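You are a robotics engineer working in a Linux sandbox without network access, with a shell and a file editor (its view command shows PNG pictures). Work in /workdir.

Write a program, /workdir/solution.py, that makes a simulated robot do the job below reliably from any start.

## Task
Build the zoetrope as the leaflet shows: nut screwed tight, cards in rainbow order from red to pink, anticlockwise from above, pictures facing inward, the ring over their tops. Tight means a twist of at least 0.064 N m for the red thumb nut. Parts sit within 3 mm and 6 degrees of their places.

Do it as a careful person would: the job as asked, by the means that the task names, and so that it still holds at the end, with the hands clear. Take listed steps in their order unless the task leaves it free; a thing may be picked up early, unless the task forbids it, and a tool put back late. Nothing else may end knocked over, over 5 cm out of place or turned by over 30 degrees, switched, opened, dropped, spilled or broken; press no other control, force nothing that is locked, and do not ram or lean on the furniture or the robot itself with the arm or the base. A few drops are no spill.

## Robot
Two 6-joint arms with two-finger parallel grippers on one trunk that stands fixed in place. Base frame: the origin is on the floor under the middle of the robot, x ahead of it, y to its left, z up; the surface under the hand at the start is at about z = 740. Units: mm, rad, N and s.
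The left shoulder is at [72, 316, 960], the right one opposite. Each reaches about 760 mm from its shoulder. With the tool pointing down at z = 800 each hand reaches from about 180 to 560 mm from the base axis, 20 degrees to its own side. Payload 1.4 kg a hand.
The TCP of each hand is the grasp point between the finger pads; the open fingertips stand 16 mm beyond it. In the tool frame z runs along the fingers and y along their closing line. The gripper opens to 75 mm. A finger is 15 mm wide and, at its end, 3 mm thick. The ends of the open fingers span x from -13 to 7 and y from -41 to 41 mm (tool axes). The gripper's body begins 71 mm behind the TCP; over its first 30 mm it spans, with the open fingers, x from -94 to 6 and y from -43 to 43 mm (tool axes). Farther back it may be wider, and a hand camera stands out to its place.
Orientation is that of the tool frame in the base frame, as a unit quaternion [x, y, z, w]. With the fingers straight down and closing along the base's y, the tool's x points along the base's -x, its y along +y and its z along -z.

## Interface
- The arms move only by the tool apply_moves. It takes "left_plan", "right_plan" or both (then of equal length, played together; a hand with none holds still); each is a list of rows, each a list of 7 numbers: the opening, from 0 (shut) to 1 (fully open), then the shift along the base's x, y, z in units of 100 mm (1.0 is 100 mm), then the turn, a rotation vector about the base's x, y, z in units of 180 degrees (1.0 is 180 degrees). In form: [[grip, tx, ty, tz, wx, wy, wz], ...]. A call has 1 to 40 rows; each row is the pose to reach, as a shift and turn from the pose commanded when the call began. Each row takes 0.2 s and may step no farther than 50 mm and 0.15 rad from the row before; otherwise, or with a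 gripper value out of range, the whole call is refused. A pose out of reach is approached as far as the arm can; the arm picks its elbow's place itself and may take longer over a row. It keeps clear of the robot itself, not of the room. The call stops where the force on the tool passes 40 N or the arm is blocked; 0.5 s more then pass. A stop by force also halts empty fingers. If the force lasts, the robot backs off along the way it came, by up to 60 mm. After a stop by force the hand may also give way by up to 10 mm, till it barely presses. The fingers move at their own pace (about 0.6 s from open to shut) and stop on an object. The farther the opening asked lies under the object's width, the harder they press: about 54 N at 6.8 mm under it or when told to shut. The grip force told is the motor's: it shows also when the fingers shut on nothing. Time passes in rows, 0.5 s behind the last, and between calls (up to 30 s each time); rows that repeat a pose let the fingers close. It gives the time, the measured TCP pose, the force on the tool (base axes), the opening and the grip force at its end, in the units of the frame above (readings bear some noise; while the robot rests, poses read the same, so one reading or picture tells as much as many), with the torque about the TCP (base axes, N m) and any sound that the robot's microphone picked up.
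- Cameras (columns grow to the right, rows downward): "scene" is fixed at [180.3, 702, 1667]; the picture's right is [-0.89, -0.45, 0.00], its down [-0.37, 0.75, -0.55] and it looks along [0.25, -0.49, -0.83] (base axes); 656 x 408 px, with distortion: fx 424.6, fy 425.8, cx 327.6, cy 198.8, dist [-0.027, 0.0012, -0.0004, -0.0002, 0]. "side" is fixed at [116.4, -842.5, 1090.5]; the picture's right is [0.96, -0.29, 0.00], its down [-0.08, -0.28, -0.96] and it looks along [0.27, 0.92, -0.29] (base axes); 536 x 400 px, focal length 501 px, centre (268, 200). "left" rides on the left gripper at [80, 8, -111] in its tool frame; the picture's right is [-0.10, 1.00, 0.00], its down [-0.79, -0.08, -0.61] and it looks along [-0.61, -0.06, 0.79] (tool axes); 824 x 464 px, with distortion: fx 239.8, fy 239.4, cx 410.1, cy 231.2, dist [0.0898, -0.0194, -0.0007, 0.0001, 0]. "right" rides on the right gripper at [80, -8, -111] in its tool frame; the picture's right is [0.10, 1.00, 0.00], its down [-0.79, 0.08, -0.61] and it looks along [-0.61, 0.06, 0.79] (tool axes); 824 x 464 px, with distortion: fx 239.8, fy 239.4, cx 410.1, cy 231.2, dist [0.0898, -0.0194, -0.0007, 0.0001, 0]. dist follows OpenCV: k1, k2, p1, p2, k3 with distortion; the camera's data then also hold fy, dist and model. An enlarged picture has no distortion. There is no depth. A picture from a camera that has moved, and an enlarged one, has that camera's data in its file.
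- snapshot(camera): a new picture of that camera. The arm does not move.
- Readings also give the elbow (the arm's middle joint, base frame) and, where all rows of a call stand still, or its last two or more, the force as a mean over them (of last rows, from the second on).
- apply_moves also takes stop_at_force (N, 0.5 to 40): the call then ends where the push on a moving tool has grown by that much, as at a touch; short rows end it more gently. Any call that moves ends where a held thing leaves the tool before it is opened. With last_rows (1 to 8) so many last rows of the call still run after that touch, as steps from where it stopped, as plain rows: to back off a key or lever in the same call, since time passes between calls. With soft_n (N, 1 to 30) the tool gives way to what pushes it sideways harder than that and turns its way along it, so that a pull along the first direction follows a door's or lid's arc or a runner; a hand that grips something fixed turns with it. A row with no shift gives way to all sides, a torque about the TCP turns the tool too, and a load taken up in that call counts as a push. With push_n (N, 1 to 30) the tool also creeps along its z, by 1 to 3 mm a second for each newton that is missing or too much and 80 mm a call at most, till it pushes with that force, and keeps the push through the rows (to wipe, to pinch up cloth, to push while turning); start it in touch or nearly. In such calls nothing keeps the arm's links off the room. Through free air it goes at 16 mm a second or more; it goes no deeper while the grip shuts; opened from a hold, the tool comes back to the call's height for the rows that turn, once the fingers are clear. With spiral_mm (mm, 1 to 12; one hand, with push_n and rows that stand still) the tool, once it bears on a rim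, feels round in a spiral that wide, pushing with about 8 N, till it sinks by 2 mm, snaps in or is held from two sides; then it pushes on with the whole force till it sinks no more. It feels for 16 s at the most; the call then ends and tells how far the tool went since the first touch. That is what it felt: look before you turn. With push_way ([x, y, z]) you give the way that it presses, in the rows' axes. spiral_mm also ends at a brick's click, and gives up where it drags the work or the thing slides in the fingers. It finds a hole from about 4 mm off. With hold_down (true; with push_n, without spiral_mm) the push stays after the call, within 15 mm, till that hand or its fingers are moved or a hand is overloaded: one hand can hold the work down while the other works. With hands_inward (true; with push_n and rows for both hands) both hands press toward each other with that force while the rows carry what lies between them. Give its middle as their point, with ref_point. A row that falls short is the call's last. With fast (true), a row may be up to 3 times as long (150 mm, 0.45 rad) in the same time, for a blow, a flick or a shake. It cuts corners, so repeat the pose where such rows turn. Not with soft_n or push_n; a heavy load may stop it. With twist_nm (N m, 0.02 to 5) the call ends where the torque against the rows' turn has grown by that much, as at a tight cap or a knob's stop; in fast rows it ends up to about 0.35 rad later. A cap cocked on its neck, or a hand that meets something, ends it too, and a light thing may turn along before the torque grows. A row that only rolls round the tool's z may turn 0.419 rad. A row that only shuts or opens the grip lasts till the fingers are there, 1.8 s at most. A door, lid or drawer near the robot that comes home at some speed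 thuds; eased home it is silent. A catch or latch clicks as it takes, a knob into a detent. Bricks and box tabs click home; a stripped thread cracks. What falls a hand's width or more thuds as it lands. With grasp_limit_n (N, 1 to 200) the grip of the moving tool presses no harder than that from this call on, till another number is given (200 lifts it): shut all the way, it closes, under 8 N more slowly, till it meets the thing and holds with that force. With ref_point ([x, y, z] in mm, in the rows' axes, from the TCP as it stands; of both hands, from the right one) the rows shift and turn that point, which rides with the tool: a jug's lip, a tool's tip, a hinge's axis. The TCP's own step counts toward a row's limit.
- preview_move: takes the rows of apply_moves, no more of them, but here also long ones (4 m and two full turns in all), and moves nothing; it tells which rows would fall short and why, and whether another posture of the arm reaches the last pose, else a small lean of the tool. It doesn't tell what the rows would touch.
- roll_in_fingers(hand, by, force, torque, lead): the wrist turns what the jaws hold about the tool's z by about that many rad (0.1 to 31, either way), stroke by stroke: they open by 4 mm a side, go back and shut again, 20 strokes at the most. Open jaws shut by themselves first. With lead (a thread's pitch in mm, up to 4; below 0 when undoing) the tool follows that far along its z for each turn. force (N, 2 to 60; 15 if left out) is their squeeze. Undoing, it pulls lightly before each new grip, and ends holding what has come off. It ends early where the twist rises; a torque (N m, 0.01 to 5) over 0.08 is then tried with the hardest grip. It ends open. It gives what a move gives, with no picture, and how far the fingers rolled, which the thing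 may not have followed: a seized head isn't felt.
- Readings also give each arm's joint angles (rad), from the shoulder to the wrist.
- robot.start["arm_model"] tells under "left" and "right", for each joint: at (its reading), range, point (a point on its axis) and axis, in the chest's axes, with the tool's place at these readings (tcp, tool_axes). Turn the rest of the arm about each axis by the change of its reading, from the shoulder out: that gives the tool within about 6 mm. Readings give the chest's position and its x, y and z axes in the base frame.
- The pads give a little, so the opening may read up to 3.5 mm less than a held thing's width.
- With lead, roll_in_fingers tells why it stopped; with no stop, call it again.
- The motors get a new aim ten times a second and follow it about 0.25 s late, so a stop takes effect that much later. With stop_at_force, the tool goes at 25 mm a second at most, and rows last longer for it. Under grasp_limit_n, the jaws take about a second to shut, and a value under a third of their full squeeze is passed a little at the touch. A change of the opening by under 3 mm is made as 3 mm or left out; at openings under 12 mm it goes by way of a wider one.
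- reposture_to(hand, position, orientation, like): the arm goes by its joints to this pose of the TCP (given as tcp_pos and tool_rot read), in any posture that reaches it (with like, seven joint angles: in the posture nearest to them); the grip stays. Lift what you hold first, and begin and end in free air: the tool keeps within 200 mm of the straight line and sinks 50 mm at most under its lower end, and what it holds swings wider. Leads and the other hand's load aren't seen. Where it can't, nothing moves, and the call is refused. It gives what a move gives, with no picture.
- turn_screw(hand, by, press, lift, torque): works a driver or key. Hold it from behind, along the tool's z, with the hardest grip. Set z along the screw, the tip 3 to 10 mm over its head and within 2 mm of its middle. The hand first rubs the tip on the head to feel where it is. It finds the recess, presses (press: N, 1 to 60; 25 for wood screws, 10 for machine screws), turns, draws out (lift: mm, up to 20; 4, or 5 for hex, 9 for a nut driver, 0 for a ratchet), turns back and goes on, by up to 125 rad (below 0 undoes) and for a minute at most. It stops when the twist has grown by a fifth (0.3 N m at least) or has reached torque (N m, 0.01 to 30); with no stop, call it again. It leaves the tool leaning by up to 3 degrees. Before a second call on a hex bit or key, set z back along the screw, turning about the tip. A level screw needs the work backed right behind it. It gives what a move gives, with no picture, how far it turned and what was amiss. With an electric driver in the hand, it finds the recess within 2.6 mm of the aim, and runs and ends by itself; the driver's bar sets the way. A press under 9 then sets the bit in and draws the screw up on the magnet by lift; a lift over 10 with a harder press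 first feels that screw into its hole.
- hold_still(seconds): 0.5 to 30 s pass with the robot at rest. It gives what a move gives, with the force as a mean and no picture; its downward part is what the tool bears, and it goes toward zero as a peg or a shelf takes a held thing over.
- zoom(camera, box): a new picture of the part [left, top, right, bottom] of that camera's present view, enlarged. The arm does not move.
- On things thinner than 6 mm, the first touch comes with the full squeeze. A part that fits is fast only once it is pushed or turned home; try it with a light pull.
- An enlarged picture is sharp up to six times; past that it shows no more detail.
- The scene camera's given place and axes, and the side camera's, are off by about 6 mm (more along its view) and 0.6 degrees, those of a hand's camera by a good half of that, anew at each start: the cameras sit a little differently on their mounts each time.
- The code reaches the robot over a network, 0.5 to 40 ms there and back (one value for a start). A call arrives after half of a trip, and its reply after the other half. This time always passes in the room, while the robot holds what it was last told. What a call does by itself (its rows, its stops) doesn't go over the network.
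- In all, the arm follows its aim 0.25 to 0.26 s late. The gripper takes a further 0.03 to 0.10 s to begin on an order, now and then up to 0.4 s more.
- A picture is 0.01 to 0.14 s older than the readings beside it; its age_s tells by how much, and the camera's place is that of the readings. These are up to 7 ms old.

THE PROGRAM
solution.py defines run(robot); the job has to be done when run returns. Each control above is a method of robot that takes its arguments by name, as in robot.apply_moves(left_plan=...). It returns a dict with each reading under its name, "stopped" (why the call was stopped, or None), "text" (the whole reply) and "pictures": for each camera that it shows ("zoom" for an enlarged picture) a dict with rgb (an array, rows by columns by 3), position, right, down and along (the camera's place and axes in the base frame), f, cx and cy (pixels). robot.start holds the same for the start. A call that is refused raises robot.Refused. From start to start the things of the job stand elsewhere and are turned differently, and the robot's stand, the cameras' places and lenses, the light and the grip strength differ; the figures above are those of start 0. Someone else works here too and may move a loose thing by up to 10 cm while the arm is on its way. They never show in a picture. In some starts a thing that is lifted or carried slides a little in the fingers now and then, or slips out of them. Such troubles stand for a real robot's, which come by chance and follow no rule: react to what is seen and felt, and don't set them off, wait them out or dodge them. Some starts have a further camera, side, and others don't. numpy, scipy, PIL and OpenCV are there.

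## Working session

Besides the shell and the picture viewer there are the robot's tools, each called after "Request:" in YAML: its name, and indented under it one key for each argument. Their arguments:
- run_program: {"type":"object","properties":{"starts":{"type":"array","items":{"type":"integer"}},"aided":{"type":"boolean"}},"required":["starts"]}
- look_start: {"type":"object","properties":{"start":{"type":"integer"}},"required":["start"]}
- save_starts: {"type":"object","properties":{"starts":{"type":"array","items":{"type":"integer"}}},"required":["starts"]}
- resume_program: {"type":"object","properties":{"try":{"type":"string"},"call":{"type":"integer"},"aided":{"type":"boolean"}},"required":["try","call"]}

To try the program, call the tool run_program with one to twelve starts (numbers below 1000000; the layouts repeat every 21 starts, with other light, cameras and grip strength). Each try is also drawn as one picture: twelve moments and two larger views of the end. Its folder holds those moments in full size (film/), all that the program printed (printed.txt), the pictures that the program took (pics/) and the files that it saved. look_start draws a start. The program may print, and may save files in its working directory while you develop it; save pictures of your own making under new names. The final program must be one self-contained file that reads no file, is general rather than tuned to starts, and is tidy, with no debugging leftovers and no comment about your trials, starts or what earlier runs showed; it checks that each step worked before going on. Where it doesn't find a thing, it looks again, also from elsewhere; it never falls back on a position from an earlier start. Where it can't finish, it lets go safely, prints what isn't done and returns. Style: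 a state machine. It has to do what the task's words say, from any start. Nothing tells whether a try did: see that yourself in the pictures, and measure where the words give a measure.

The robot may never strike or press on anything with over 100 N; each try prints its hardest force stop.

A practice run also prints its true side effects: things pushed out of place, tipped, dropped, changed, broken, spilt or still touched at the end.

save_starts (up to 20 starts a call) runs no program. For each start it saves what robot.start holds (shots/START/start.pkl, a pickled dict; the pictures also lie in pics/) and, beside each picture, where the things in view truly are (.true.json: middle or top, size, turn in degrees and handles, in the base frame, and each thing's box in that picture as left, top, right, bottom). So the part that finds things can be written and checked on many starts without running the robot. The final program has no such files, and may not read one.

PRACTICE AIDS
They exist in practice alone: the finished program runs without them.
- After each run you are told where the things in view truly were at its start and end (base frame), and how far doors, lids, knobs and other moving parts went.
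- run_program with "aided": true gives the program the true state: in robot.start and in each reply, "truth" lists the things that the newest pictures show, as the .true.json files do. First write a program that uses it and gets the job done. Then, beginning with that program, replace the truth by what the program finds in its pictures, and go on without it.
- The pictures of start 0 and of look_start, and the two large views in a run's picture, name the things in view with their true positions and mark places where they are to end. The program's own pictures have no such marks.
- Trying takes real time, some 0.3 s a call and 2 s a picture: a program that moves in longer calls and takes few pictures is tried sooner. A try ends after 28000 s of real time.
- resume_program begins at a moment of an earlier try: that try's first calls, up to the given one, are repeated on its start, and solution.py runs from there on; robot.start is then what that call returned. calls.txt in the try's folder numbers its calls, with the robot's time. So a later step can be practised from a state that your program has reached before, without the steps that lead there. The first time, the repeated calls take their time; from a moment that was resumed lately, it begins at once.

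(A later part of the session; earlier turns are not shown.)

```bash
cd /workdir && cat src/50_bench.py
```

```text
# ---------------------------------------------------------------- moving and looking among the things

# Views of the survey: bearing from the arm's base toward its own side, radius, height, tilt, roll.
SURVEY = {
    "left": [(28, 360, 1000, 5, 0), (12, 450, 930, 0, -90), (0, 450, 950, 10, 0), (0, 330, 1000, 0, 0),
             (-30, 400, 925, 0, 85), (-28, 450, 950, 10, 20), (-38, 330, 990, 0, 0), (-48, 430, 930, 0, -40),
             (-22, 440, 925, 0, -80)],
    "right": [(5, 330, 1000, 0, 0), (-5, 440, 925, 0, 85), (-12, 450, 950, 10, 0), (-32, 330, 990, 0, 0),
              (-42, 470, 950, 15, -10), (-48, 430, 930, 0, -40), (-22, 440, 925, 0, -80)],
}
WELL_SEEN = 0.5
# How loosely a card stands across its plane and within it (see fit_card).
IN_RACK, IN_SLOT = ((4, 0.04, 0.025), (4, 2.5, 0.008)), ((0.5, 0.03, 0.01), (0.5, 4, 0.005))
# At this height over the table, a hand or its load clears whatever may have been put in its way.
CRUISING_HEIGHT = SPINDLE_TIP + 10


class Bench:
    """The things on the table, ways for the hands among them, and looks at them."""

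    def __init__(self, arms):
        self.arms, self.things, self.unseen, self.room = arms, [], [], None
        self.rim_to_slots = np.zeros(3)

    def named(self, name):
        return [thing for thing in self.things if thing.name == name]

    def nearest_arms(self, point):
        return sorted(self.arms, key=lambda arm: arm.distance(point))

    def holder(self, thing):
        return next((arm for arm in self.arms if arm.load in thing.group), None)

    def obstacles(self, skip=()):
        return np.vstack([np.zeros((1, 3))] + [thing.surface for thing in self.things
                                               if thing not in skip and not self.holder(thing)])

    def places(self, room, every=5):
        """Places on the table, every so many cells, that have this much of it all round them."""
        return GRID[::every, ::every][self.room[::every, ::every] > room] - 8 * UP

    # -- ways

    @staticmethod
    def gap(solids, pose, obstacles):
        """Least distance of solids that ride on a pose from the obstacles."""
        near = carry(inverse(pose), obstacles[np.linalg.norm(obstacles - pose[:3, 3], axis=1) < 280])
        return min(solid.distance(near).min(initial=100.0) for solid in solids)

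    @staticmethod
    def headroom(solids, pose):
        return min(carry(pose, solid.corners)[:, 2].min() for solid in solids) - TABLE

    def travel(self, arm, goal, grip=None):
        """Takes the hand and its load to a pose by the lowest way that is clear. The grip changes on the way down."""
        end = arm.solve(goal)
        if end is None:
            raise Trouble(f"the {arm.name} arm cannot reach its next pose")
        self.park(self.arms[1 - self.arms.index(arm)])
        grip, obstacles = arm.grip if grip is None else grip, self.obstacles()
        load = [Hull(carry(arm.hold, solid.corners)) for solid in arm.load.kind.solids] if arm.load else []
        before = hand_solids(round(arm.opening)) + load
        after = before if arm.load else hand_solids(round(grip))

        def room(solids, pose):
            return min(self.gap(solids, pose, obstacles), self.headroom(solids, pose) - 12)

        def slack(stations):
            poses, across = [arm.tool(joints) for joints in arm.through(stations, 14)], len(arm.through(stations[:2], 14))
            return min((room(before if row < across else after, pose)
                        - min(18, *(gap + 0.15 * apart(pose[:3, 3], at) for at, gap in ends))
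                        for row, pose in enumerate(poses)), default=0)

        ends, ways = [(pose[:3, 3], room(solids, pose) - 2) for solids, pose in ((before, arm.aimed), (after, goal))], []
        far = apart(arm.aimed[:3, 3], goal[:3, 3]) > 60
        heights = [pose[2, 3] + far * max(0, CRUISING_HEIGHT - self.headroom(before, pose)) for pose in (arm.aimed, goal)]
        for lift in (0, 25, 50, 80, 110, 140, 180, 220):
            stations = [arm.above(joints, max(height, min(heights) + lift))
                        for joints, height in zip((arm.aim, end), heights)] + [end]
            ways.append((slack(stations), stations))
            if ways[-1][0] >= 0:
                break
        least, stations = max(ways, key=lambda way: way[0])
        if least < -8:
            raise Trouble(f"the {arm.name} hand has no clear way")
        arm.parked, arm.way_out, low = False, None, far and self.headroom(after, goal) < 60
        if low or grip != arm.grip:
            arm.go_through(stations[:2])
            stations = stations[2:]
        if low:
            self.glance(arm, goal[:3, 3])
        arm.go_through(stations, grip)

    def park(self, arm):
        if not arm.parked:
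            arm.go_through([arm.above(arm.aim, 990), arm.within_reach(arm.polar(arm.side * 45 * DEG, 300, 990))])
            arm.parked, arm.way_out = True, None

    def view(self, arm, bearing, radius, z, tilt=0.0, roll=0.0):
        """A picture from high up, with the arm well short of its full stretch."""
        pose = arm.polar(bearing, np.clip(radius, 230, 470), z, tilt, roll)
        self.travel(arm, arm.tool(arm.within_reach(pose)), FULL_OPENING)
        return arm.snapshot()

    # -- the survey

    def survey(self, aside):
        """Calibrates the arms and finds the table and all things on it, with the views turned by an angle."""
        pictures = []
        for arm in self.arms:
            for bearing, radius, z, tilt, roll in SURVEY[arm.name]:
                pictures.append(self.view(arm, arm.side * bearing * DEG + aside, radius, z, tilt * DEG,
                                          arm.side * roll * DEG))
                if len(pictures) % 3 == 1 and not arm.camera_shift.any():
                    calibrate_fingers(arm, arm.close_up(carry(arm.pose, box_corners((-20, 8), (-62, 62), (-45, 28)))))
        for picture in pictures:
            picture.locate()
        self.things = calibrate(self.arms, pictures)
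        missing = [name for name, count in {**ROUND_PARTS, "rack": 2}.items() if len(self.named(name)) < count]
        if missing:
            raise Trouble("not found: " + ", ".join(missing))
        room = table_room(pictures, self.things)
        for rack in self.named("rack"):
            arm = self.nearest_arms(rack.place)[0]
            pictures.append(self.view(arm, arm.bearing(rack.place) + aside, arm.distance(rack.place) - 70, 930, 12 * DEG))
            for along in RACK_SLOTS:
                self.things.append(Thing("card", np.eye(4)))
                self.things[-1].join(rack, frame((along, 0, RACK_FLOOR)))
        name_cards(self.named("card"), pictures, self.things)
        self.room = room

    # -- looks

    def close_up(self, arm, thing, border=14.0):
        """An enlarged picture of a thing, without what the others hide."""
        if arm.load:
            arm.load.move_to(arm.pose @ arm.hold)
        middle = thing.surface.mean(0)
        spokes = thing.surface - middle
        spokes *= 1 + border / np.linalg.norm(spokes, axis=1, keepdims=True)
        return arm.close_up(middle + spokes).screened_by(self.things, thing)

    def look(self, arm, thing, reach=8.0):
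        """Corrects the pose of a thing, and of all that it stands with. Tells whether it was there."""
        picture = self.close_up(arm, thing, reach + 6)
        depth = 0.8 if thing.name in ("rack", "nut") else 2.0
        spread = (reach, reach, depth, 0.005, 0.005, 0.03 if thing.name == "rack" else 1e-4)
        fit = Fit(picture, thing.resting, thing.kind.outlines, spread, reach)
        if thing.name == "turntable" and len(thing.group) > 1 and fit.share > 0.3:
            fit = self.fit_slots(picture, thing, fit)
        if fit.share > WELL_SEEN:
            thing.move_to(fit.pose)
        return fit.share > WELL_SEEN

    def peek(self, arm, thing):
        """Corrects the pose of a thing that is mostly hidden by the load, by what shows of it."""
        fit = Fit(self.close_up(arm, thing), thing.pose, thing.kind.outlines, (2, 2, 0.3, 1e-3, 1e-3, 1e-4), 4)
        if fit.share > WELL_SEEN:
            thing.move_to(fit.pose)
        elif fit.shown > 8:
            self.confirm(arm, thing)

    def fit_slots(self, picture, turntable, rim):
        """Refines the fit of the mounted turntable on its empty slots, or by what they told when last seen."""
        cards = [thing for thing in turntable.group if thing.colour]
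        empty = [index for index in range(8)
                 if all(apart(carry(turntable.pose @ slot_pose(index), UP), card.place) > 20 for card in cards)]

        def brightness(yaw):
            middles = np.vstack([carry(slot_pose(index), np.outer(range(-22, 23, 4), (1, 0, 0))) for index in empty])
            colours, shown = picture.colours(carry(rim.pose @ upright(0, 0, 0, yaw), middles))
            return colours[shown].mean() if shown.sum() > 2 else np.inf

        for widest in ((5, 22) if cards else (22,)) if empty else ():
            guess = rim.pose @ upright(0, 0, 0, min(np.linspace(-widest, widest, 45) * DEG, key=brightness))
            slots = Fit(picture, guess, slot_outlines(empty), (1.5, 1.5, 1.5, 0.008, 0.008, 0.03), 2)
            if slots.share > WELL_SEEN:
                self.rim_to_slots = slots.pose[:3, 3] - rim.pose[:3, 3]
                return slots
        rim.pose = shifted(rim.pose, self.rim_to_slots)
        return rim

    def standing_card(self, arm, card, across, within):
        """The pose in which a card is seen to stand, leaning either way in its slot, or None."""
        guesses = [level(card.pose) @ tipped(7 * UP, tip) for tip in (0, RACK_PLAY, -RACK_PLAY)]
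        fit = fit_card(self.close_up(arm, card), card, guesses, across, within, 7 * UP)
        return fit.pose if fit.share > WELL_SEEN else None

    def look_at_load(self, arm):
        """Measures how the load sits in the fingers. A card can only have slid and turned between them."""
        thing, picture = arm.load, self.close_up(arm, arm.load, 10.0)
        pivot = (thing.kind.floor + 6) * UP
        if thing.colour:
            plane = np.array([(1, 0, 1), (0, 1, 0), (1, 0, 1)])
            pinched = picture.tool @ frame(arm.hold[:3, 3] * plane[0], nearest_rotation(arm.hold[:3, :3] * plane))
            guesses = [pinched @ frame(pivot, turn((0, angle * DEG, 0))) @ frame(-pivot) for angle in (0, 8, -8)]
            fit = fit_card(picture, thing, guesses, (0.4, 0.01, 0.003), (3, 3, 0.05), pivot)
        else:
            fit = Fit(picture, picture.tool @ arm.hold, thing.kind.outlines, (3, 3, 3, 0.02, 0.05, 1e-4), 5, 0.005,
                      pivot=pivot)
        if fit.share < WELL_SEEN:
            raise Trouble(f"the {thing.label} does not sit well in the fingers")
        arm.hold = inverse(picture.tool) @ fit.pose

    # -- things that are not where they were

    def glance(self, arm, place):
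        """Makes sure that no part has come to lie near a place unseen."""
        chart = Chart(arm.snapshot())
        for name in ROUND_PARTS:
            loose = [thing for thing in self.named(name) if thing is thing.group[0] and not self.holder(thing)]
            for spot, _ in chart.find(KINDS[name], 0.55) if loose else ():
                if apart(spot, place) < 220 and all(apart(spot, thing.place) > 18 + thing.kind.outer / 5
                                                    for thing in self.named(name)):
                    thing = min(loose, key=lambda thing: apart(thing.place, spot))
                    before = thing.place
                    if self.found_at(arm, thing, upright(*spot[:2])) and apart(before, thing.place) > 10:
                        raise Trouble(f"the {thing.label} has been moved")

    def found_at(self, arm, thing, pose):
        before = thing.pose
        thing.move_to(pose)
        if self.look(arm, thing, 12.0):
            return True
        thing.move_to(before)
        return False

    def find_in(self, picture, thing):
        """Seeks a thing in a wide picture. Tells whether it was found."""
        height, yaw = thing.resting[2, 3], heading(thing.pose[:3, 0])
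        chart = Chart(picture, height - TABLE)
        if thing.name == "rack":
            guesses = [upright(*rack.place, yaw + wrap(heading(rack.pose[:3, 0]) - yaw, math.pi))
                       for rack in find_racks([chart], self.named("stand")[0])]
        else:
            guesses = [upright(*place[:2], height, yaw)
                       for place, _ in chart.find(thing.kind, 0.2) + chart.find(thing.kind, 0.3, False)]
        twins = [other for other in self.named(thing.name) if other is not thing]
        return any(self.found_at(picture.arm, thing, guess)
                   for guess in [thing.resting] + sorted(guesses, key=lambda pose: apart(pose[:3, 3], thing.place))
                   if all(apart(guess[:3, 3], twin.place) > 20 or twin in thing.group for twin in twins))

    def free_arm(self, point):
        return next(arm for arm in self.nearest_arms(point) if not arm.load)

    def find_again(self, thing):
        """Looks for a thing from ever other places."""
        arm = self.free_arm(thing.place)
        for bearing, short, z in ((0, 90, 960), (14, 140, 980), (-14, 140, 980), (0, 0, 960), (35, 90, 980),
                                  (-35, 90, 980)):
            radius = arm.distance(thing.place) - short
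            if self.find_in(self.view(arm, arm.bearing(thing.place) + bearing * DEG, radius, z, 12 * DEG), thing):
                return
        raise Trouble(f"the {thing.label} is not to be seen")

    def confirm(self, arm, thing):
        """Looks at a thing. If it is not there, it is noted as unseen and the step is given up."""
        if not self.look(arm, thing):
            self.unseen.append(thing)
            raise Trouble(f"the {thing.label} is not where it was")

    def sight(self, arm, thing):
        """Confirms a thing, or a card and what it stands in. Returns the pose in which it is seen."""
        self.confirm(arm, next(base for base in thing.group if base.name in ("rack", "turntable")) if thing.colour else thing)
        pose = self.standing_card(arm, thing, *IN_RACK) if thing.colour else thing.pose
        if pose is None:
            raise Trouble(f"the {thing.label} is not in its slot")
        return pose
```

```bash
cd /workdir && cat src/55_hands.py
```

```text
# ---------------------------------------------------------------- taking, setting down and dragging

ALL_TILTS = (0, 10, 20, 30, 38, 44, 52, 60)
SWIVELS = (0, 20, -20, 40, -40, 60, -60, 80, -80, 100, -100)
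# Radius and height of the far edge by which a part is dragged, the part's weight, and the table's friction.
DRAG_EDGES = {"collar": (10.4, 11.7, 0.4), "nut": (13.0, 13.5, 0.2), "turntable": (15.6, 39.6, 3.5)}
FRICTION = 0.35
# For pushing a rack: the opening, and how far the TCP is from the rack's middle line and over the table.
PUSH_SPAN, PUSH_BEHIND, PUSH_HEIGHT = 66, RACK_SIZE[1] / 2 + 15.5, 22.0


def pinch(point, facing, tilt):
    """The tool pose whose pads close on an upright line, with the fingertips down at a point of it."""
    rotation = tool_axes(facing, tilt)
    middle = rotation @ (PAD_X, 0, TIP - 6)
    lowest = (box_corners((-7.1, 5.5), (0,), (TIP,)) @ rotation.T)[:, 2].min()
    return frame(point - np.array([middle[0], middle[1], lowest]), rotation)


def pinches(arm, thing, pose, tilts):
    """Tool poses that take a thing standing at a pose, the plainest first."""
    point, bearing = carry(pose, thing.kind.floor * UP), arm.bearing(pose[:3, 3])
    if thing.colour:
        return [pinch(point, heading(pose[:3, 0]) + back, tilt * DEG) for tilt in tilts for back in (0, math.pi)]
    options = [(bearing + swivel * DEG, tilt * DEG) for tilt, swivel in
               sorted(itertools.product(tilts, SWIVELS), key=lambda option: option[0] + abs(option[1]) / 5)]
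    if thing.name == "ring":
        return [pinch(carry(upright(*point, facing), (-5.5, side * 69, 0)), facing, tilt)
                for facing, tilt in options for side in (-1, 1)]
    return [pinch(point, facing, tilt) for facing, tilt in options]


def backed(tool, thing):
    """A tool pose round a thing, drawn back along the fingers until they are well over it."""
    return tool @ frame(-max(28.0, thing.kind.height - thing.kind.floor + 16) / -tool[2, 2] * UP)


def span(thing):
    """The opening with which the fingers go round a thing."""
    return thing.kind.width + 18


def grips(arm, thing):
    return max(1.2, thing.kind.width - 5) < arm.opening < thing.kind.width + 3


class Grasp:
    """A way for an arm to take a thing. `hold` is the thing's pose in the tool.

    A card that is too far for an upright hand is tipped toward the arm by `lean`. Beyond
    the play in its slot the rack rocks with it, and the card then sticks in the slot.
    """

    def __init__(self, arm, thing, hold, lean=0.0):
        self.arm, self.thing, self.hold, self.lean = arm, thing, hold, lean
        self.opening = span(thing) + 24 * math.tan(lean)

    def stations(self, pose):
        """The tool's poses over a thing that stands at a pose, round it, shut on it, and lifted with it."""
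        toward, play = np.sign(carry(inverse(pose), self.arm.base)[1]), min(self.lean, RACK_PLAY)
        held = (level(pose) @ tipped((0, toward * RACK_SIZE[1] / 2, -RACK_FLOOR), toward * (play - self.lean))
                @ tipped(7 * UP, -toward * play))
        shut, middle = held @ inverse(self.hold), (self.thing.kind.floor + 10) * UP
        round_it = shifted(shut, carry(pose, middle) - carry(held, middle))
        return backed(round_it, self.thing), round_it, shut, shifted(shut, 25 * held[:3, 2])

    def hauling(self, goal):
        """The tool's poses as it draws what the thing stands on to a pose, and takes the lean out on the way."""
        handle, base = self.thing, self.thing.group[0]
        shares = np.linspace(0, 1, 10 + int(apart(base.place, goal[:3, 3]) / 4))
        return [raised(Grasp(self.arm, handle, self.hold, (1 - share) * self.lean).stations(
            blend(base.pose, goal, share) @ inverse(base.pose) @ handle.pose)[2], 2) for share in shares]


class Hands(Bench):
    """What the hands do with the things."""

    # -- choosing

    def workable(self, arm, poses, opening, obstacles):
        """Whether the hand reaches these poses and is clear of everything. An empty hand plans with more to spare."""
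        reach, roll, headroom, gap = (2, 1 * DEG, -3, 1) if arm.load else (9, 6 * DEG, 2, 5)
        solids, joints = hand_solids(round(opening)), None
        if any(self.headroom(solids, pose) < headroom for pose in poses):
            return False
        for pose in poses:
            outward = (pose[:3, 3] - arm.base) * (1, 1, 0) / arm.distance(pose[:3, 3])
            joints = arm.solve(shifted(pose, reach * outward), joints)
            if joints is None or abs(joints[5]) > arm.limits[5, 1] - roll:
                return False
        return all(self.gap(solids, pose, obstacles) > gap for pose in poses)

    def grasps(self, arm, thing, pose, tilts, obstacles, leans=(0,)):
        """The workable ways to take a thing that stands at a pose, each with the least lean that it needs."""
        if arm.distance(pose[:3, 3]) < 740 + thing.kind.inner:
            for tool in pinches(arm, thing, pose, tilts):
                for lean in leans:
                    grasp = Grasp(arm, thing, inverse(tool) @ pose, lean * DEG)
                    if self.workable(arm, grasp.stations(pose), grasp.opening, obstacles):
                        yield grasp
                        break

    def setting(self, arm, thing, hold, place, lift, obstacles):
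        """A pose at a place in which the arm can set a thing down from a height, or None."""
        facing = heading(-inverse(hold)[:3, 0])
        for swivel in SWIVELS:
            pose = upright(*place, arm.bearing(place) + swivel * DEG - facing)
            tool = pose @ inverse(hold)
            if self.workable(arm, (raised(tool, lift), tool), span(thing), obstacles):
                return pose
        return None

    def distinct_grasps(self, arms, thing, pose, tilts, obstacles):
        """Of the grasps that hold a round thing alike, the plainest."""
        for arm in arms:
            known = []
            for grasp in self.grasps(arm, thing, pose, tilts, obstacles):
                key = np.r_[grasp.hold[:3, 2], grasp.hold[1, 3] / 100]
                if all(np.linalg.norm(key - other) > 0.05 for other in known):
                    known.append(key)
                    yield grasp

    def reaching(self, grasps, place, lift, obstacles):
        """The first of the grasps with which the thing can be set down at a place, or None."""
        return next((grasp for grasp in grasps
                     if self.setting(grasp.arm, grasp.thing, grasp.hold, place, lift, obstacles) is not None), None)

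    @staticmethod
    def elbow_room(thing, place, obstacles):
        """How far a round thing at a place is from the obstacles."""
        return np.linalg.norm(obstacles[:, :2] - place[:2], axis=1).min() - thing.kind.outer

    # -- taking and setting down

    def close_on(self, grasp, squeeze=200):
        """Goes to a thing, looks until it is right over it and shuts the fingers on it. Returns the pose that would lift it."""
        arm, thing = grasp.arm, grasp.thing
        self.travel(arm, grasp.stations(thing.pose)[0], grasp.opening + 8)
        for _ in range(3):
            arm.way_out, round_it, shut, lifted = grasp.stations(self.sight(arm, thing))
            miss = apart(arm.pose[:3, 3], arm.way_out[:3, 3])
            arm.grip = grasp.opening + 8 * (miss > 5)
            arm.steer(arm.way_out)
            if miss < 5:
                break
        arm.steer(round_it)
        if arm.held_up > 6:
            raise Trouble(f"the fingers came down on something at the {thing.label}")
        arm.settle(round_it)
        if math.dist(round_it[:3, 3], shut[:3, 3]) > 1:
            arm.steer(shut, 4.0)
            arm.set_grip(0, grasp_limit_n=15)
        arm.set_grip(0, grasp_limit_n=squeeze)
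        self.check_width(arm, thing)
        return lifted

    @staticmethod
    def check_width(arm, thing):
        if not grips(arm, thing):
            raise Trouble(f"the {thing.label} is not between the fingers")

    def pick(self, grasp):
        arm, thing = grasp.arm, grasp.thing
        arm.way_out = self.close_on(grasp)
        thing.leave()
        arm.load, arm.hold = thing, grasp.hold
        if not thing.colour:
            arm.hold = inverse(arm.pose) @ upright(*thing.place, heading(-arm.pose[:3, 0]))
            arm.hold[1, 3] = grasp.hold[1, 3]
        arm.steer(arm.way_out, 4.0)
        self.check_width(arm, thing)
        if not thing.colour:
            self.look_at_load(arm)

    @staticmethod
    def release(arm):
        """Opens the fingers and draws them back."""
        thing, arm.load = arm.load, None
        thing.move_to(level(arm.pose @ arm.hold))
        arm.way_out = backed(arm.pose, thing)
        arm.set_grip(span(thing) - 4)
        arm.back_out()

    def put(self, arm, place):
        """Sets the load down on the table."""
        thing = arm.load
        pose = self.setting(arm, thing, arm.hold, place, 20, self.obstacles())
        if pose is None:
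            raise Trouble(f"the {thing.label} cannot be set down")
        self.travel(arm, raised(pose, 20) @ inverse(arm.hold))
        with contextlib.suppress(Trouble):
            self.look_at_load(arm)
        arm.way_out = arm.aimed
        arm.steer(raised(pose, -2) @ inverse(arm.hold), 5.0)
        self.release(arm)
        thing.move_to(thing.resting)
        if not thing.colour:
            self.confirm(arm, thing)

    # -- dragging

    def hook(self, arm, thing, shift, obstacles):
        """The tool's pose, from the thing's place, for dragging it with a finger's back on its far edge, or None."""
        radius, height, _ = DRAG_EDGES[thing.name]
        edge = thing.resting[:3, 3] - radius * shift / np.linalg.norm(shift) + height * UP
        shares = np.linspace(0, 1, 2 + int(np.linalg.norm(shift) / 15))
        if all(self.elbow_room(thing, thing.place + share * shift, obstacles) > 6 for share in shares[1:]):
            for tilt, roll in itertools.product((50, 55, 60), (90, -90)):
                rotation = tool_axes(heading(-shift), tilt * DEG, roll * DEG)
                tool = frame(edge - rotation @ (-3.5, -4.4 * np.sign(rotation[2, 1]), TIP - 9), rotation)
                poses = [shifted(tool, share * shift) for share in shares]
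                if self.workable(arm, poses + [raised(poses[0], 22), raised(poses[-1], 22)], 4, obstacles):
                    return shifted(tool, -thing.resting[:3, 3])
        return None

    def drag(self, arm, thing, hook, shift):
        """Draws a thing over the table toward the arm."""
        self.travel(arm, raised(shifted(hook, thing.place), 22), 0)
        self.confirm(arm, thing)
        tool, arm.way_out = shifted(hook, thing.place), arm.aimed
        arm.steer(raised(tool, 3))
        arm.settle(raised(tool, 1.5))
        path = arm.following(shifted(tool, share * shift) for share in np.linspace(0, 1, 2 + int(np.linalg.norm(shift) / 4)))
        weight, ramp = DRAG_EDGES[thing.name][2], np.linspace(0.25, 1, 4)
        press = 1.5 + 0.6 * weight
        force = FRICTION * (weight + press) * shift / np.linalg.norm(shift) - press * UP
        arm.way_out = raised(shifted(tool, shift), 22)
        arm.play([arm.pressing(path[0], share * force) for share in ramp] + [arm.pressing(j, force) for j in path]
                 + [arm.pressing(path[-1], share * force) for share in ramp[::-1]] + path[-1:])
        arm.back_out()
        thing.move_to(shifted(thing.pose, shift))
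        if not self.look(arm, thing, 12.0):
            self.find_again(thing)

    # -- hauling and pushing

    def can_haul(self, grasp, goal, obstacles):
        poses = grasp.hauling(goal)
        return self.workable(grasp.arm, poses[::-4] + [backed(poses[-1], grasp.thing)], span(grasp.thing), obstacles)

    def haul(self, grasp, goal):
        """Slides a rack or the stand to a pose by something that stands on it."""
        arm, handle = grasp.arm, grasp.thing
        self.close_on(grasp)
        path = arm.following(grasp.hauling(goal))
        try:
            arm.play(path + path[-1:])
        finally:
            handle.move_to(level(arm.pose @ grasp.hold, handle.place[2]))
            arm.way_out = backed(arm.pose, handle)
        arm.set_grip(span(handle))
        arm.back_out()

    @staticmethod
    def push_poses(pose, home, tilt):
        """The tool's poses as its open fingertips come down behind a rack, push it toward a place and leave it."""
        shift = carry(inverse(pose), home) * (0, 1, 0)
        way = np.sign(shift[1])
        touch, back = np.array([0, -way * PUSH_BEHIND, PUSH_HEIGHT]), np.array([0, -way * 8, 0])
        places = [touch + back + 30 * UP, touch + back, touch + shift, touch + shift + back + 30 * UP]
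        return [pose @ frame(place, tool_axes(way * math.pi / 2, tilt)) for place in places]

    def push_tilt(self, arm, pose, home, obstacles):
        """The tilt with which the hand can push a rack from a pose toward a place, or None."""
        for tilt in np.array([20, 30, 37, 10]) * DEG:
            poses = self.push_poses(pose, home, tilt)
            if self.workable(arm, poses + [blend(*poses[1:3], 0.5)], PUSH_SPAN, obstacles):
                return tilt
        return None

    def push(self, arm, rack, home, tilt):
        self.travel(arm, self.push_poses(rack.pose, home, tilt)[0], PUSH_SPAN)
        self.confirm(arm, rack)
        arm.way_out, start, end, clear = self.push_poses(rack.pose, home, tilt)
        arm.steer(arm.way_out)
        arm.steer(start)
        if arm.held_up > 6:
            raise Trouble("the fingers came down on something at the rack")
        arm.move(end, 5.0)
        rack.move_to(shifted(rack.pose, (end - start)[:3, 3] + (clear - end)[:3, 3] * (1, 1, 0)))
        arm.way_out = clear
        arm.back_out()
        self.confirm(arm, rack)
```

```bash
cd /workdir && cat src/58_workshop.py
```

```text
# ---------------------------------------------------------------- the stack, and bringing parts to it

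# Heights over the table at which the parts come to rest on the spindle, in the order of their mounting.
SPINDLE_SEATS = (40.0, 52.0, 92.0, 104.5)
TURNTABLE_SEAT, UPPER_COLLAR_SEAT, NUT_SEAT = SPINDLE_SEATS[1:]
CARD_TOP = TURNTABLE_SEAT + DISC_TOP - SLOT_DEPTH + CARD_SIZE[2]
RING_SEAT = 128.7
MOUNTING_TILTS = {"collar": (0, 10, 20, 30), "turntable": (20, 30), "nut": (0,), "ring": (0, 10)}
CARD_TILTS, PULLING_LEANS, HAULING_LEANS = (0, 12, 24), (0, 3), range(0, 40, 4)
DRUM = lathe((72, 70), (72, CARD_TOP))
# How far from its place a rack may be left.
RACK_LEEWAY = 36
CARD_ORDER = ("blue", "teal", "green", "yellow", "purple", "pink", "red", "orange")
CARD_DIP = 8 * DEG
# How far from its base an arm can mount a part, and draw a card, at best.
MOUNTING_REACH, CARD_REACH = {"collar": 650, "turntable": 650, "nut": 445, "ring": 535}, 585
# How far from an arm's base the stack may stand for it to put the cards in.
SERVING_REACH = 470


def card_tool(mouth, hold, along, across, height, dip):
    """The tool pose that has a card's corner on the camera's side at a place in a slot, and lowest by `dip`."""
    corner = math.copysign(CARD_SIZE[0] / 2, hold[0, 0])
    place = (corner - math.copysign(1, corner) * along, across, height)
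    return mouth @ frame(place, turn((0, math.copysign(dip, corner), 0))) @ frame((-corner, 0, 0)) @ inverse(hold)


class Workshop(Hands):
    """Knows what has been built, and gets each further part into a hand that can mount it."""

    site, first_slot = None, 0

    def part(self, name):
        return self.named(name)[0]

    @property
    def stack(self):
        return self.part("stand").group if self.room is not None else []

    @property
    def anchor(self):
        """The part of the stack that is best seen."""
        if not self.waiting_cards():
            return self.part("nut")
        return self.part("turntable" if self.part("turntable") in self.stack else "stand")

    def axis(self, height):
        """The point of the spindle at a height over the table."""
        return carry(self.part("stand").pose, height * UP)

    def loose(self, *names):
        """The parts of these kinds that are still to be mounted: one in hand first, then the nearest."""
        return sorted((thing for thing in self.things if thing.name in names and thing not in self.stack),
                      key=lambda thing: (not self.holder(thing), apart(thing.place, self.axis(0))))

    def waiting_cards(self):
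        return sorted(self.loose("card"), key=lambda card: CARD_ORDER.index(card.colour))

    def look_at_stack(self, arm):
        self.confirm(arm, self.anchor)

    # -- the round parts

    def choose_site(self):
        """A place for the stand that both arms reach and that few things are near."""
        left, right = self.arms
        racks = np.vstack([rack.surface + (left.base - rack.place) * max(0, 1 - reach / left.distance(rack.place))
                           for rack in self.named("rack") for reach in (510, 999)])
        parts = self.loose(*MOUNTING_TILTS)

        def cost(place):
            room = np.linalg.norm(racks[:, :2] - place[:2], axis=1).min()
            gaps = [apart(place, thing.place) - thing.kind.outer for thing in parts]
            return (3 * max(0, left.distance(place) - 420) + 50 * max(0, left.distance(place) - MOUNTING_REACH["nut"] + 10)
                    + 2 * max(0, right.distance(place) - 500) + 10 * max(0, 105 - room) + max(0, 150 - room)
                    + sum(60 * (gap < 80) + 25 * (gap < 120) for gap in gaps) + 0.2 * left.distance(place))

        self.site = min((place for place in self.places(70, 2) if 370 < place[0] < 530 and -40 < place[1] < 220), key=cost)

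    def outlook(self, thing):
        """Obstacles round a part at the time when it is mounted, those apart from the stack, and the stack's place."""
        stand, beside = self.part("stand"), self.obstacles([thing, *self.stack])
        middle = self.site if self.off_site() else stand.place
        shapes = [stand.kind.surface]
        if thing.name != "turntable" and not (len(self.stack) == 1 and thing is self.loose("collar")[0]):
            shapes.append(KINDS["turntable"].surface + TURNTABLE_SEAT * UP)
        if thing.name == "ring":
            shapes.append(DRUM)
        return np.vstack([beside, np.vstack(shapes) + middle]), beside, middle

    def off_site(self):
        """Whether the stand is away from its site and can still be carried there."""
        return len(self.stack) <= 2 and (self.site is None or apart(self.part("stand").place, self.site) > 12)

    def mounting(self, thing, pose):
        """A grasp that mounts a part which lies at a pose, or None."""
        around, beside, middle = self.outlook(thing)
        if self.elbow_room(thing, pose[:3, 3], around) < 10:
            return None
        seat, lift = (RING_SEAT, 29) if thing.name == "ring" else (UPPER_COLLAR_SEAT, 36)
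        arms = [arm for arm in self.nearest_arms(pose[:3, 3]) if arm.distance(middle) < MOUNTING_REACH[thing.name]]
        grasps = self.distinct_grasps(arms, thing, pose, MOUNTING_TILTS[thing.name], around)
        return self.reaching(grasps, middle + seat * UP, lift, beside)

    def prepare(self, thing):
        """Brings a part to where it can be taken for mounting, and returns the grasp for that."""
        for _ in range(5):
            grasp = self.mounting(thing, thing.resting)
            if grasp:
                return grasp
            self.bring(thing)
        raise Trouble(f"the {thing.label} cannot be made ready")

    def fetch(self, thing):
        """Gets a part into a hand for mounting, and returns that arm."""
        self.set_aside(thing)
        if not self.holder(thing):
            self.pick(self.prepare(thing))
        return self.holder(thing)

    def takings(self, thing, pose):
        """All ways to take a part that lies at a pose."""
        return self.distinct_grasps(self.nearest_arms(pose[:3, 3]), thing, pose, ALL_TILTS, self.obstacles(thing.group))

    def free_places(self, thing, obstacles):
        """Places where a part can lie, the nearest first."""
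        return sorted((place for place in self.places(max(thing.kind.outer + 5, 35))
                       if self.elbow_room(thing, place, obstacles) > 25), key=lambda place: apart(place, thing.place))

    def bring(self, thing):
        """Carries a part to a place from which it can be mounted, else nearer to one."""
        grasps, around = list(self.takings(thing, thing.resting)), self.obstacles([thing])
        if not grasps:
            return self.draw_near(thing)
        places = [place for place in self.free_places(thing, np.vstack([around, self.outlook(thing)[0]]))
                  if apart(place, thing.place) > 15]

        def suits(place):
            outward = (place - self.nearest_arms(place)[0].base) * (0.03, 0.03, 0)
            return self.mounting(thing, frame(place + outward)) and self.mounting(thing, frame(place))

        def remoteness(place):
            return max(arm.distance(place) for arm in self.arms)

        halfway = sorted((place for place in places if remoteness(place) < remoteness(thing.place) - 30), key=remoteness)
        for place in itertools.chain(filter(suits, places), halfway):
            grasp = self.reaching(grasps, place, 20, around)
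            if grasp:
                self.pick(grasp)
                return self.put(grasp.arm, place)
        raise Trouble(f"there is no better place for the {thing.label}")

    def draw_near(self, thing):
        """Drags a part by the shortest way to where a hand can take it."""
        arm, around = self.nearest_arms(thing.place)[0], self.obstacles([thing])
        for length, aside in itertools.product(range(30, 150, 15) if thing.name in DRAG_EDGES else (), (0, 20, -20, 40, -40)):
            shift = turn((0, 0, arm.bearing(thing.place) + aside * DEG)) @ (-length, 0, 0)
            hook = self.hook(arm, thing, shift, around)
            if hook is not None and any(self.takings(thing, shifted(thing.resting, 0.7 * shift))):
                return self.drag(arm, thing, hook, shift)
        raise Trouble(f"the {thing.label} is out of reach")

    def set_aside(self, keep=None):
        """Sets down whatever a hand holds but `keep`, at the nearest free place."""
        for arm in self.arms:
            if arm.load and arm.load is not keep:
                around = self.obstacles()
                place = next((place for place in self.free_places(arm.load, around)
                              if self.setting(arm, arm.load, arm.hold, place, 20, around) is not None), None)
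                if place is None:
                    raise Trouble(f"there is no room to set the {arm.load.label} down")
                self.put(arm, place)

    # -- the cards

    def slot_of(self, card):
        """The mouth of the slot that a card belongs in, in the turntable's frame."""
        return slot_pose(self.first_slot + list(RAINBOW).index(card.colour))

    def mouth(self, card, spin=0.0):
        """The same in the room, with the turntable turned on by an angle."""
        return self.part("turntable").pose @ upright(0, 0, 0, spin) @ self.slot_of(card)

    def card_grasps(self, card):
        """The ways to draw a card out of its slot, the upright ones first."""
        return sorted(self.grasps(self.nearest_arms(card.place)[0], card, level(card.pose), CARD_TILTS,
                                  self.obstacles([card]), (0,) if card in self.stack else PULLING_LEANS),
                      key=lambda grasp: grasp.lean)

    def serving(self, grasps, spin=0.0):
        """The first of the grasps that brings its card into its slot, or None."""
        beside = self.obstacles(self.stack)
        for grasp in grasps:
            mouth = self.mouth(grasp.thing, spin)
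            poses = [card_tool(mouth, grasp.hold, 2.5, across, 20, CARD_DIP) for across in (-25, 0)]
            home = card_tool(mouth, grasp.hold, 0, 0, -SLOT_DEPTH, 0)
            if self.workable(grasp.arm, poses + [home, home @ frame(-20 * UP)], 14, beside):
                return grasp
        return None

    def served_in_a_row(self, choices, spin):
        """How many of the next cards, each with its choice of grasps, go in with the turntable turned by an angle."""
        return len(list(itertools.takewhile(lambda grasps: self.serving(grasps, spin), choices)))

    # -- racks that are too far

    def rack_goals(self, arm, rack, home):
        """Poses in which a rack's cards can be drawn and from which it can be pushed home, the nearest first."""
        cards = [card for card in self.waiting_cards() if card in rack.group]
        now, later = self.obstacles(rack.group), np.vstack([self.obstacles([rack] + self.named("card")), DRUM + self.axis(0)])
        toward = np.sign(carry(inverse(home), arm.base)[1])
        outward = (rack.place - arm.base) * (8, 8, 0) / arm.distance(rack.place)
        options = itertools.product(range(-40, 41, 10), range(-24, 200, 6), (0, 7, -7, 14, -14, 21, -21))
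        for along, across, yaw in sorted(options, key=lambda o: o[0] ** 2 / 50 + abs(o[1]) + abs(o[2])):
            goal = home @ upright(0, 0, 0, yaw * DEG) @ frame((along, toward * across, 0))
            poses = [shifted(goal, outward) @ inverse(rack.pose) @ card.pose for card in cards]
            if (all(arm.distance(pose[:3, 3]) < CARD_REACH for pose in poses)
                    and all(self.gap(rack.kind.solids, blend(rack.pose, goal, share), now) > 8
                            for share in np.linspace(1, 0.2, 5))
                    and all(any(self.grasps(arm, card, pose, CARD_TILTS, now if card is cards[0] else later,
                                            PULLING_LEANS[-1:])) for card, pose in zip(cards, poses))
                    and (math.hypot(along, across) < RACK_LEEWAY - 3
                         or self.push_tilt(arm, goal, home[:3, 3], later) is not None)):
                yield goal

    def draw_rack(self, rack, home):
        """Hauls a rack by the card that has to lean least, to where all its cards can be drawn. Tells whether it could."""
        arm, around = self.nearest_arms(rack.place)[0], self.obstacles(rack.group)
        handles = sorted((grasp for card in rack.group[1:]
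                          for grasp in self.grasps(arm, card, card.pose, CARD_TILTS, around, HAULING_LEANS)),
                         key=lambda grasp: grasp.lean + apart(grasp.thing.place, rack.place) / 1000)
        for goal in self.rack_goals(arm, rack, home) if handles else ():
            for grasp in handles:
                if self.can_haul(grasp, goal, around):
                    self.haul(grasp, goal)
                    self.confirm(arm, rack)
                    return True
        return False

    def make_room(self, rack):
        """Hauls the stack away from a rack, by the turntable's hub."""
        stand, turntable, arm = self.part("stand"), self.part("turntable"), self.nearest_arms(rack.place)[0]
        around = self.obstacles([thing for thing in self.stack if not thing.colour])
        grasps = list(self.grasps(arm, turntable, turntable.resting, (0, 10), around))
        places = [place for place in self.places(70, 2) if arm.distance(place) < SERVING_REACH
                  and apart(place, stand.place) < 120 and apart(place, rack.place) > apart(stand.place, rack.place) + 15
                  and all(self.elbow_room(turntable, place + share * (stand.place - place), around) > 50 - 60 * share
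                          for share in (0, 0.3, 0.6))]
        for place, grasp in itertools.product(sorted(places, key=lambda place: -apart(place, rack.place)), grasps):
            goal = upright(*place, heading(stand.pose[:3, 0]))
            if self.can_haul(grasp, goal, around):
                self.haul(grasp, goal)
                return self.look_at_stack(arm)
        raise Trouble("a rack cannot be brought within reach")
```

```bash
cd /workdir && sed -n 1,300p src/60_job.py
```

```text
# ---------------------------------------------------------------- the job

STROKE = 104 * DEG
# Level offsets of further tries at a fit.
SEARCH = [(0, 0), (0, 0), (1.2, 0), (-1.2, 0), (0, 1.2), (0, -1.2), (2.2, 0), (-2.2, 0)]
TROUBLES_PER_PART = 8


class Job:
    """The state machine. Each state does one step, checks it and names the next state."""

    def __init__(self, robot):
        self.shop = Workshop([Arm(robot, "left"), Arm(robot, "right")])
        self.state, self.troubles = "survey", collections.Counter()
        self.arm, self.let_go, self.rack_place, self.homes = None, None, None, {}
        self.tight, self.centred = False, False

    def run(self):
        while self.state != "done":
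            try:
                self.state = getattr(self, self.state)()
            except Trouble as trouble:
                print(f"{self.state}: {trouble}")
                self.troubles[len(self.shop.stack)] += 1
                self.state = "recover" if self.setbacks < TROUBLES_PER_PART else "give_up"

    @property
    def setbacks(self):
        """How many steps have failed with the stack as it is now."""
        return self.troubles[len(self.shop.stack)]

    def due(self):
        """The state that the build has come to."""
        shop, count = self.shop, len(self.shop.stack)
        if not count:
            return "survey"
        if self.let_go:
            return "find_part"
        if shop.off_site() or shop.holder(shop.part("stand")):
            return "place_stand"
        if count < 5:
            return ("mount_collar", "mount_turntable", "mount_collar", "start_nut")[count - 1]
        if not self.tight:
            return "reach_nut"
        if shop.waiting_cards():
            return "take_card"
        if self.strayed_racks():
            return "return_rack"
        if shop.loose("ring"):
            return "fit_ring"
        return "finish" if self.centred else "lift_ring"

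    # -- beginning, mishaps and end

    def survey(self):
        self.shop.survey((0, 7, -7, 4, -4, 10, -10, 2)[self.setbacks] * DEG)
        return "place_stand"

    def withdraw(self):
        """Notes what a hand has lost, and brings the hands out of touch."""
        for arm in self.shop.arms:
            if arm.load:
                arm.set_grip(0)
                arm.load.move_to(arm.pose @ arm.hold)
                if not grips(arm, arm.load):
                    self.let_go, arm.load = arm.load, None
            if arm.way_out is not None:
                if not arm.load:
                    arm.set_grip(max(arm.grip, arm.opening + 12))
                arm.back_out()
                arm.way_out = None

    def recover(self):
        """Looks for what was missed, and after a second setback at everything."""
        shop = self.shop
        self.withdraw()
        if self.setbacks == 2 and shop.stack and not self.let_go:
            shop.unseen += [thing for thing in [shop.anchor] + shop.loose(*MOUNTING_TILTS) if not shop.holder(thing)]
        while shop.unseen:
            shop.find_again(shop.unseen.pop(0))
        return self.due()

    def find_part(self):
        """Looks for a part that has left the fingers: on its seat, in its rack, then on the table."""
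        shop, thing = self.shop, self.let_go
        lost_at, self.arm = level(thing.pose, TABLE), shop.free_arm(shop.axis(0))
        if thing.name != "stand":
            shop.view(self.arm, self.arm.bearing(shop.axis(0)) + 4 * DEG * (-1) ** self.setbacks,
                      self.arm.distance(shop.axis(0)) - 40, 935, 5 * DEG)
        if thing.name == "stand" or not self.take_in(thing):
            if thing.colour:
                self.find_card(thing)
            else:
                thing.move_to(lost_at)
                shop.find_again(thing)
        self.let_go = None
        return self.due()

    def find_card(self, card):
        shop = self.shop
        card.pose = self.rack_place[0].pose @ self.rack_place[1]
        grasps = shop.card_grasps(card)
        if grasps:
            shop.travel(grasps[0].arm, grasps[0].stations(card.pose)[0], grasps[0].opening)
        if not grasps or shop.standing_card(grasps[0].arm, card, *IN_RACK) is None:
            raise Trouble(f"the {card.label} stands neither in its slot nor in its rack")
        card.join(*self.rack_place)

    def check_part(self):
        if not self.take_in(self.let_go):
            raise Trouble(f"the {self.let_go.label} is not on its seat")
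        self.let_go = None
        return self.due()

    def take_in(self, thing):
        """Adds a part to the stack if it is next in turn and is seen on its seat. Tells whether it was."""
        shop, count = self.shop, len(self.shop.stack)
        if thing.colour:
            return self.card_stands(thing)
        if thing.name == "ring":
            return not shop.waiting_cards() and self.ring_lies()
        if thing.name != ("collar", "turntable", "collar", "nut")[count - 1]:
            return False
        if thing.name != "turntable":
            shop.look_at_stack(self.arm)
        seat = SPINDLE_SEATS[count - 1]
        height = self.height_on_spindle(thing, seat + 7 * (thing.name == "nut"))
        if height is None or (abs(height - seat) > 4 and thing.name != "nut"):
            return False
        thing.join(shop.part("stand"), frame((height if thing.name == "nut" else seat) * UP))
        return True

    def height_on_spindle(self, thing, guess):
        """The height over the table at which a part is seen on the spindle, or None."""
        thing.pose, slack = upright(*self.shop.axis(guess)), 0.3 + thing.kind.outer / 40
        fit = Fit(self.shop.close_up(self.arm, thing), thing.pose, thing.kind.outlines,
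                  (slack, slack, 6, 0.002, 0.002, 1e-4), 5, 0.006)
        return guess + fit.step[2] if fit.share > 0.35 else None

    def give_up(self):
        print(f"Not done: the step '{self.due()}' and those after it.")
        for action in (self.withdraw, self.shop.set_aside, self.clear_hands):
            try:
                action()
            except Trouble as trouble:
                print(f"give_up: {trouble}")
        return "done"

    def clear_hands(self):
        for arm in self.shop.arms:
            self.shop.park(arm)

    def finish(self):
        self.clear_hands()
        print("The zoetrope is built.")
        return "done"

    # -- stand, collars and turntable

    def place_stand(self):
        """Carries the stand to a site that both hands reach."""
        shop, stand = self.shop, self.shop.part("stand")
        shop.set_aside(stand)
        if not shop.holder(stand):
            shop.choose_site()
            for thing in shop.loose(*MOUNTING_TILTS):
                for _ in range(3):
                    if apart(thing.place, shop.site) < thing.kind.outer + stand.kind.outer + 16:
                        shop.bring(thing)
            if not shop.off_site():
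                return self.due()
            grasp = shop.reaching(shop.takings(stand, stand.resting), shop.site, 20, shop.obstacles(shop.stack))
            if not grasp:
                raise Trouble("no hand can carry the stand")
            shop.pick(grasp)
        shop.put(shop.holder(stand), shop.site)
        if shop.off_site():
            raise Trouble("the stand is not at its site")
        return self.due()

    def mount_collar(self):
        return self.slide_on(self.shop.loose("collar")[0])

    def mount_turntable(self):
        """Parts that the turntable would hinder the hands from taking are moved before it goes on."""
        shop, turntable = self.shop, self.shop.part("turntable")
        if not shop.holder(turntable):
            shop.set_aside()
            for thing in shop.loose("collar", "nut", "ring"):
                if apart(thing.place, shop.axis(0)) < thing.kind.outer + 170:
                    shop.prepare(thing)
        return self.slide_on(turntable)

    def approach(self, thing, seat, height):
        """Fetches a part and brings it over the spindle, turned so that the hand can take it down. Returns that turn."""
        shop = self.shop
        self.arm = arm = shop.fetch(thing)
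        pose = shop.setting(arm, thing, arm.hold, shop.axis(seat), height - seat, shop.obstacles(shop.stack))
        if pose is None:
            shop.set_aside()
            raise Trouble(f"the {thing.label} does not reach its seat as it is held")
        shop.travel(arm, raised(pose, height - seat) @ inverse(arm.hold))
        return heading(pose[:3, 0])

    def hover(self, yaw, height, offset):
        """Centres the load over the spindle at a height, by looks at both."""
        shop, arm = self.shop, self.arm
        hiding = arm.load.name == "turntable"
        if hiding:
            self.look_past_load(yaw)
        for _ in range(5):
            shop.look_at_load(arm)
            (shop.peek if hiding else shop.confirm)(arm, shop.anchor)
            pose = upright(*(shop.axis(height) + (*offset, 0)), yaw)
            miss = difference(arm.pose @ arm.hold, pose)
            if math.hypot(*miss[:2]) < 0.5 and abs(miss[2]) < 2:
                break
            arm.settle(pose @ inverse(arm.hold), 0.5)
        arm.way_out = raised(arm.aimed, 5)

    def look_past_load(self, yaw):
        """Takes the load aside for a look at the stand, and back over it."""
        shop, arm = self.shop, self.arm
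        aside = min((raised(arm.aimed, 8) @ frame((0, side, 0)) for side in (-110, 110)),
                    key=lambda pose: arm.distance(pose[:3, 3]))
        shop.travel(arm, arm.tool(arm.within_reach(aside, arm.aim)))
        shop.look_at_load(arm)
        shop.look_at_stack(arm)
        shop.travel(arm, upright(*shop.axis(SPINDLE_TIP + 13), yaw) @ inverse(arm.hold))

    def slide_on(self, thing):
        """Puts a collar or the turntable on the spindle and lets it down to its seat."""
        seat = SPINDLE_SEATS[len(self.shop.stack) - 1]
        yaw = self.approach(thing, seat, SPINDLE_TIP + 13)
        for offset in SEARCH:
            self.hover(yaw, SPINDLE_TIP + 5, offset)
            if self.let_down(seat + 3):
                return self.leave_load()
            self.arm.back_out(6.0)
        raise Trouble(f"the {thing.label} does not go onto the spindle")

    def let_down(self, height):
        """Lowers the load along the spindle in growing steps. Tells whether nothing held it up."""
        arm, free = self.arm, self.arm.held_up
        for step in (12, 6, 12, 25, 25, 25):
            rest = (arm.pose @ arm.hold)[2, 3] - self.shop.axis(height)[2]
            if rest > 1.5:
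                arm.move_by(-min(step, rest) * UP, 4.0 if step < 20 else 8.0)
            if arm.held_up - free > 4.5:
                return rest - min(step, rest) + arm.held_up - free < 5
        return True

    def leave_load(self):
        self.let_go = self.arm.load
        self.shop.release(self.arm)
        return "check_part"

    # -- the nut

    def start_nut(self):
        """Presses the nut on the spindle's tip and turns it, until a light pull shows that the thread has taken."""
        shop, nut = self.shop, self.shop.part("nut")
        self.arm = arm = shop.fetch(nut)
        yaw = arm.bearing(shop.axis(0)) - heading(-inverse(arm.hold)[:3, 0])
        shop.travel(arm, upright(*shop.axis(SPINDLE_TIP + 14), yaw + 60 * DEG) @ inverse(arm.hold))
        for offset in SEARCH:
            self.hover(yaw + 60 * DEG, SPINDLE_TIP + 3, offset)
            free = arm.held_up
            arm.move_by((shop.axis(SPINDLE_TIP - 7) - (arm.pose @ arm.hold)[:3, 3])[2] * UP, 2.5)
            arm.swivel(upright(*(arm.aimed @ arm.hold)[:3, 3], yaw), arm.hold, 60 * DEG, -STROKE, 0.11)
            arm.move_by(12 * UP, 3.0)
            if self.thread_holds(free):
                arm.move_by(-9 * UP, 3.0)
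                arm.load = None
                nut.join(shop.part("stand"), frame((SPINDLE_TIP - 4) * UP))
                shop.look_at_stack(arm)
                return "tighten_nut"
        raise Trouble("the nut does not take the thread")

    def thread_holds(self, free):
        """Whether the nut has stayed on the spindle as the hand rose, or has drawn the hand down."""
        shop, arm = self.shop, self.arm
        with contextlib.suppress(Trouble):
            shop.look_at_load(arm)
            shop.look_at_stack(arm)
        seen = carry(inverse(shop.part("stand").pose), (arm.pose @ arm.hold)[:3, 3])
        return seen[2] < SPINDLE_TIP + 0.5 or arm.held_up - free < -4

    def nut_height(self):
        shop, nut = self.shop, self.shop.part("nut")
        shop.look_at_stack(self.arm)
        height = self.height_on_spindle(nut, nut.place[2] - shop.axis(0)[2])
        if height is None:
            raise Trouble("the nut is not seen on the spindle")
        nut.join(shop.part("stand"), frame(height * UP))
        return height

    def reach_nut(self):
        """Brings the open fingers round the nut on the spindle."""
        shop, nut = self.shop, self.shop.part("nut")
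```

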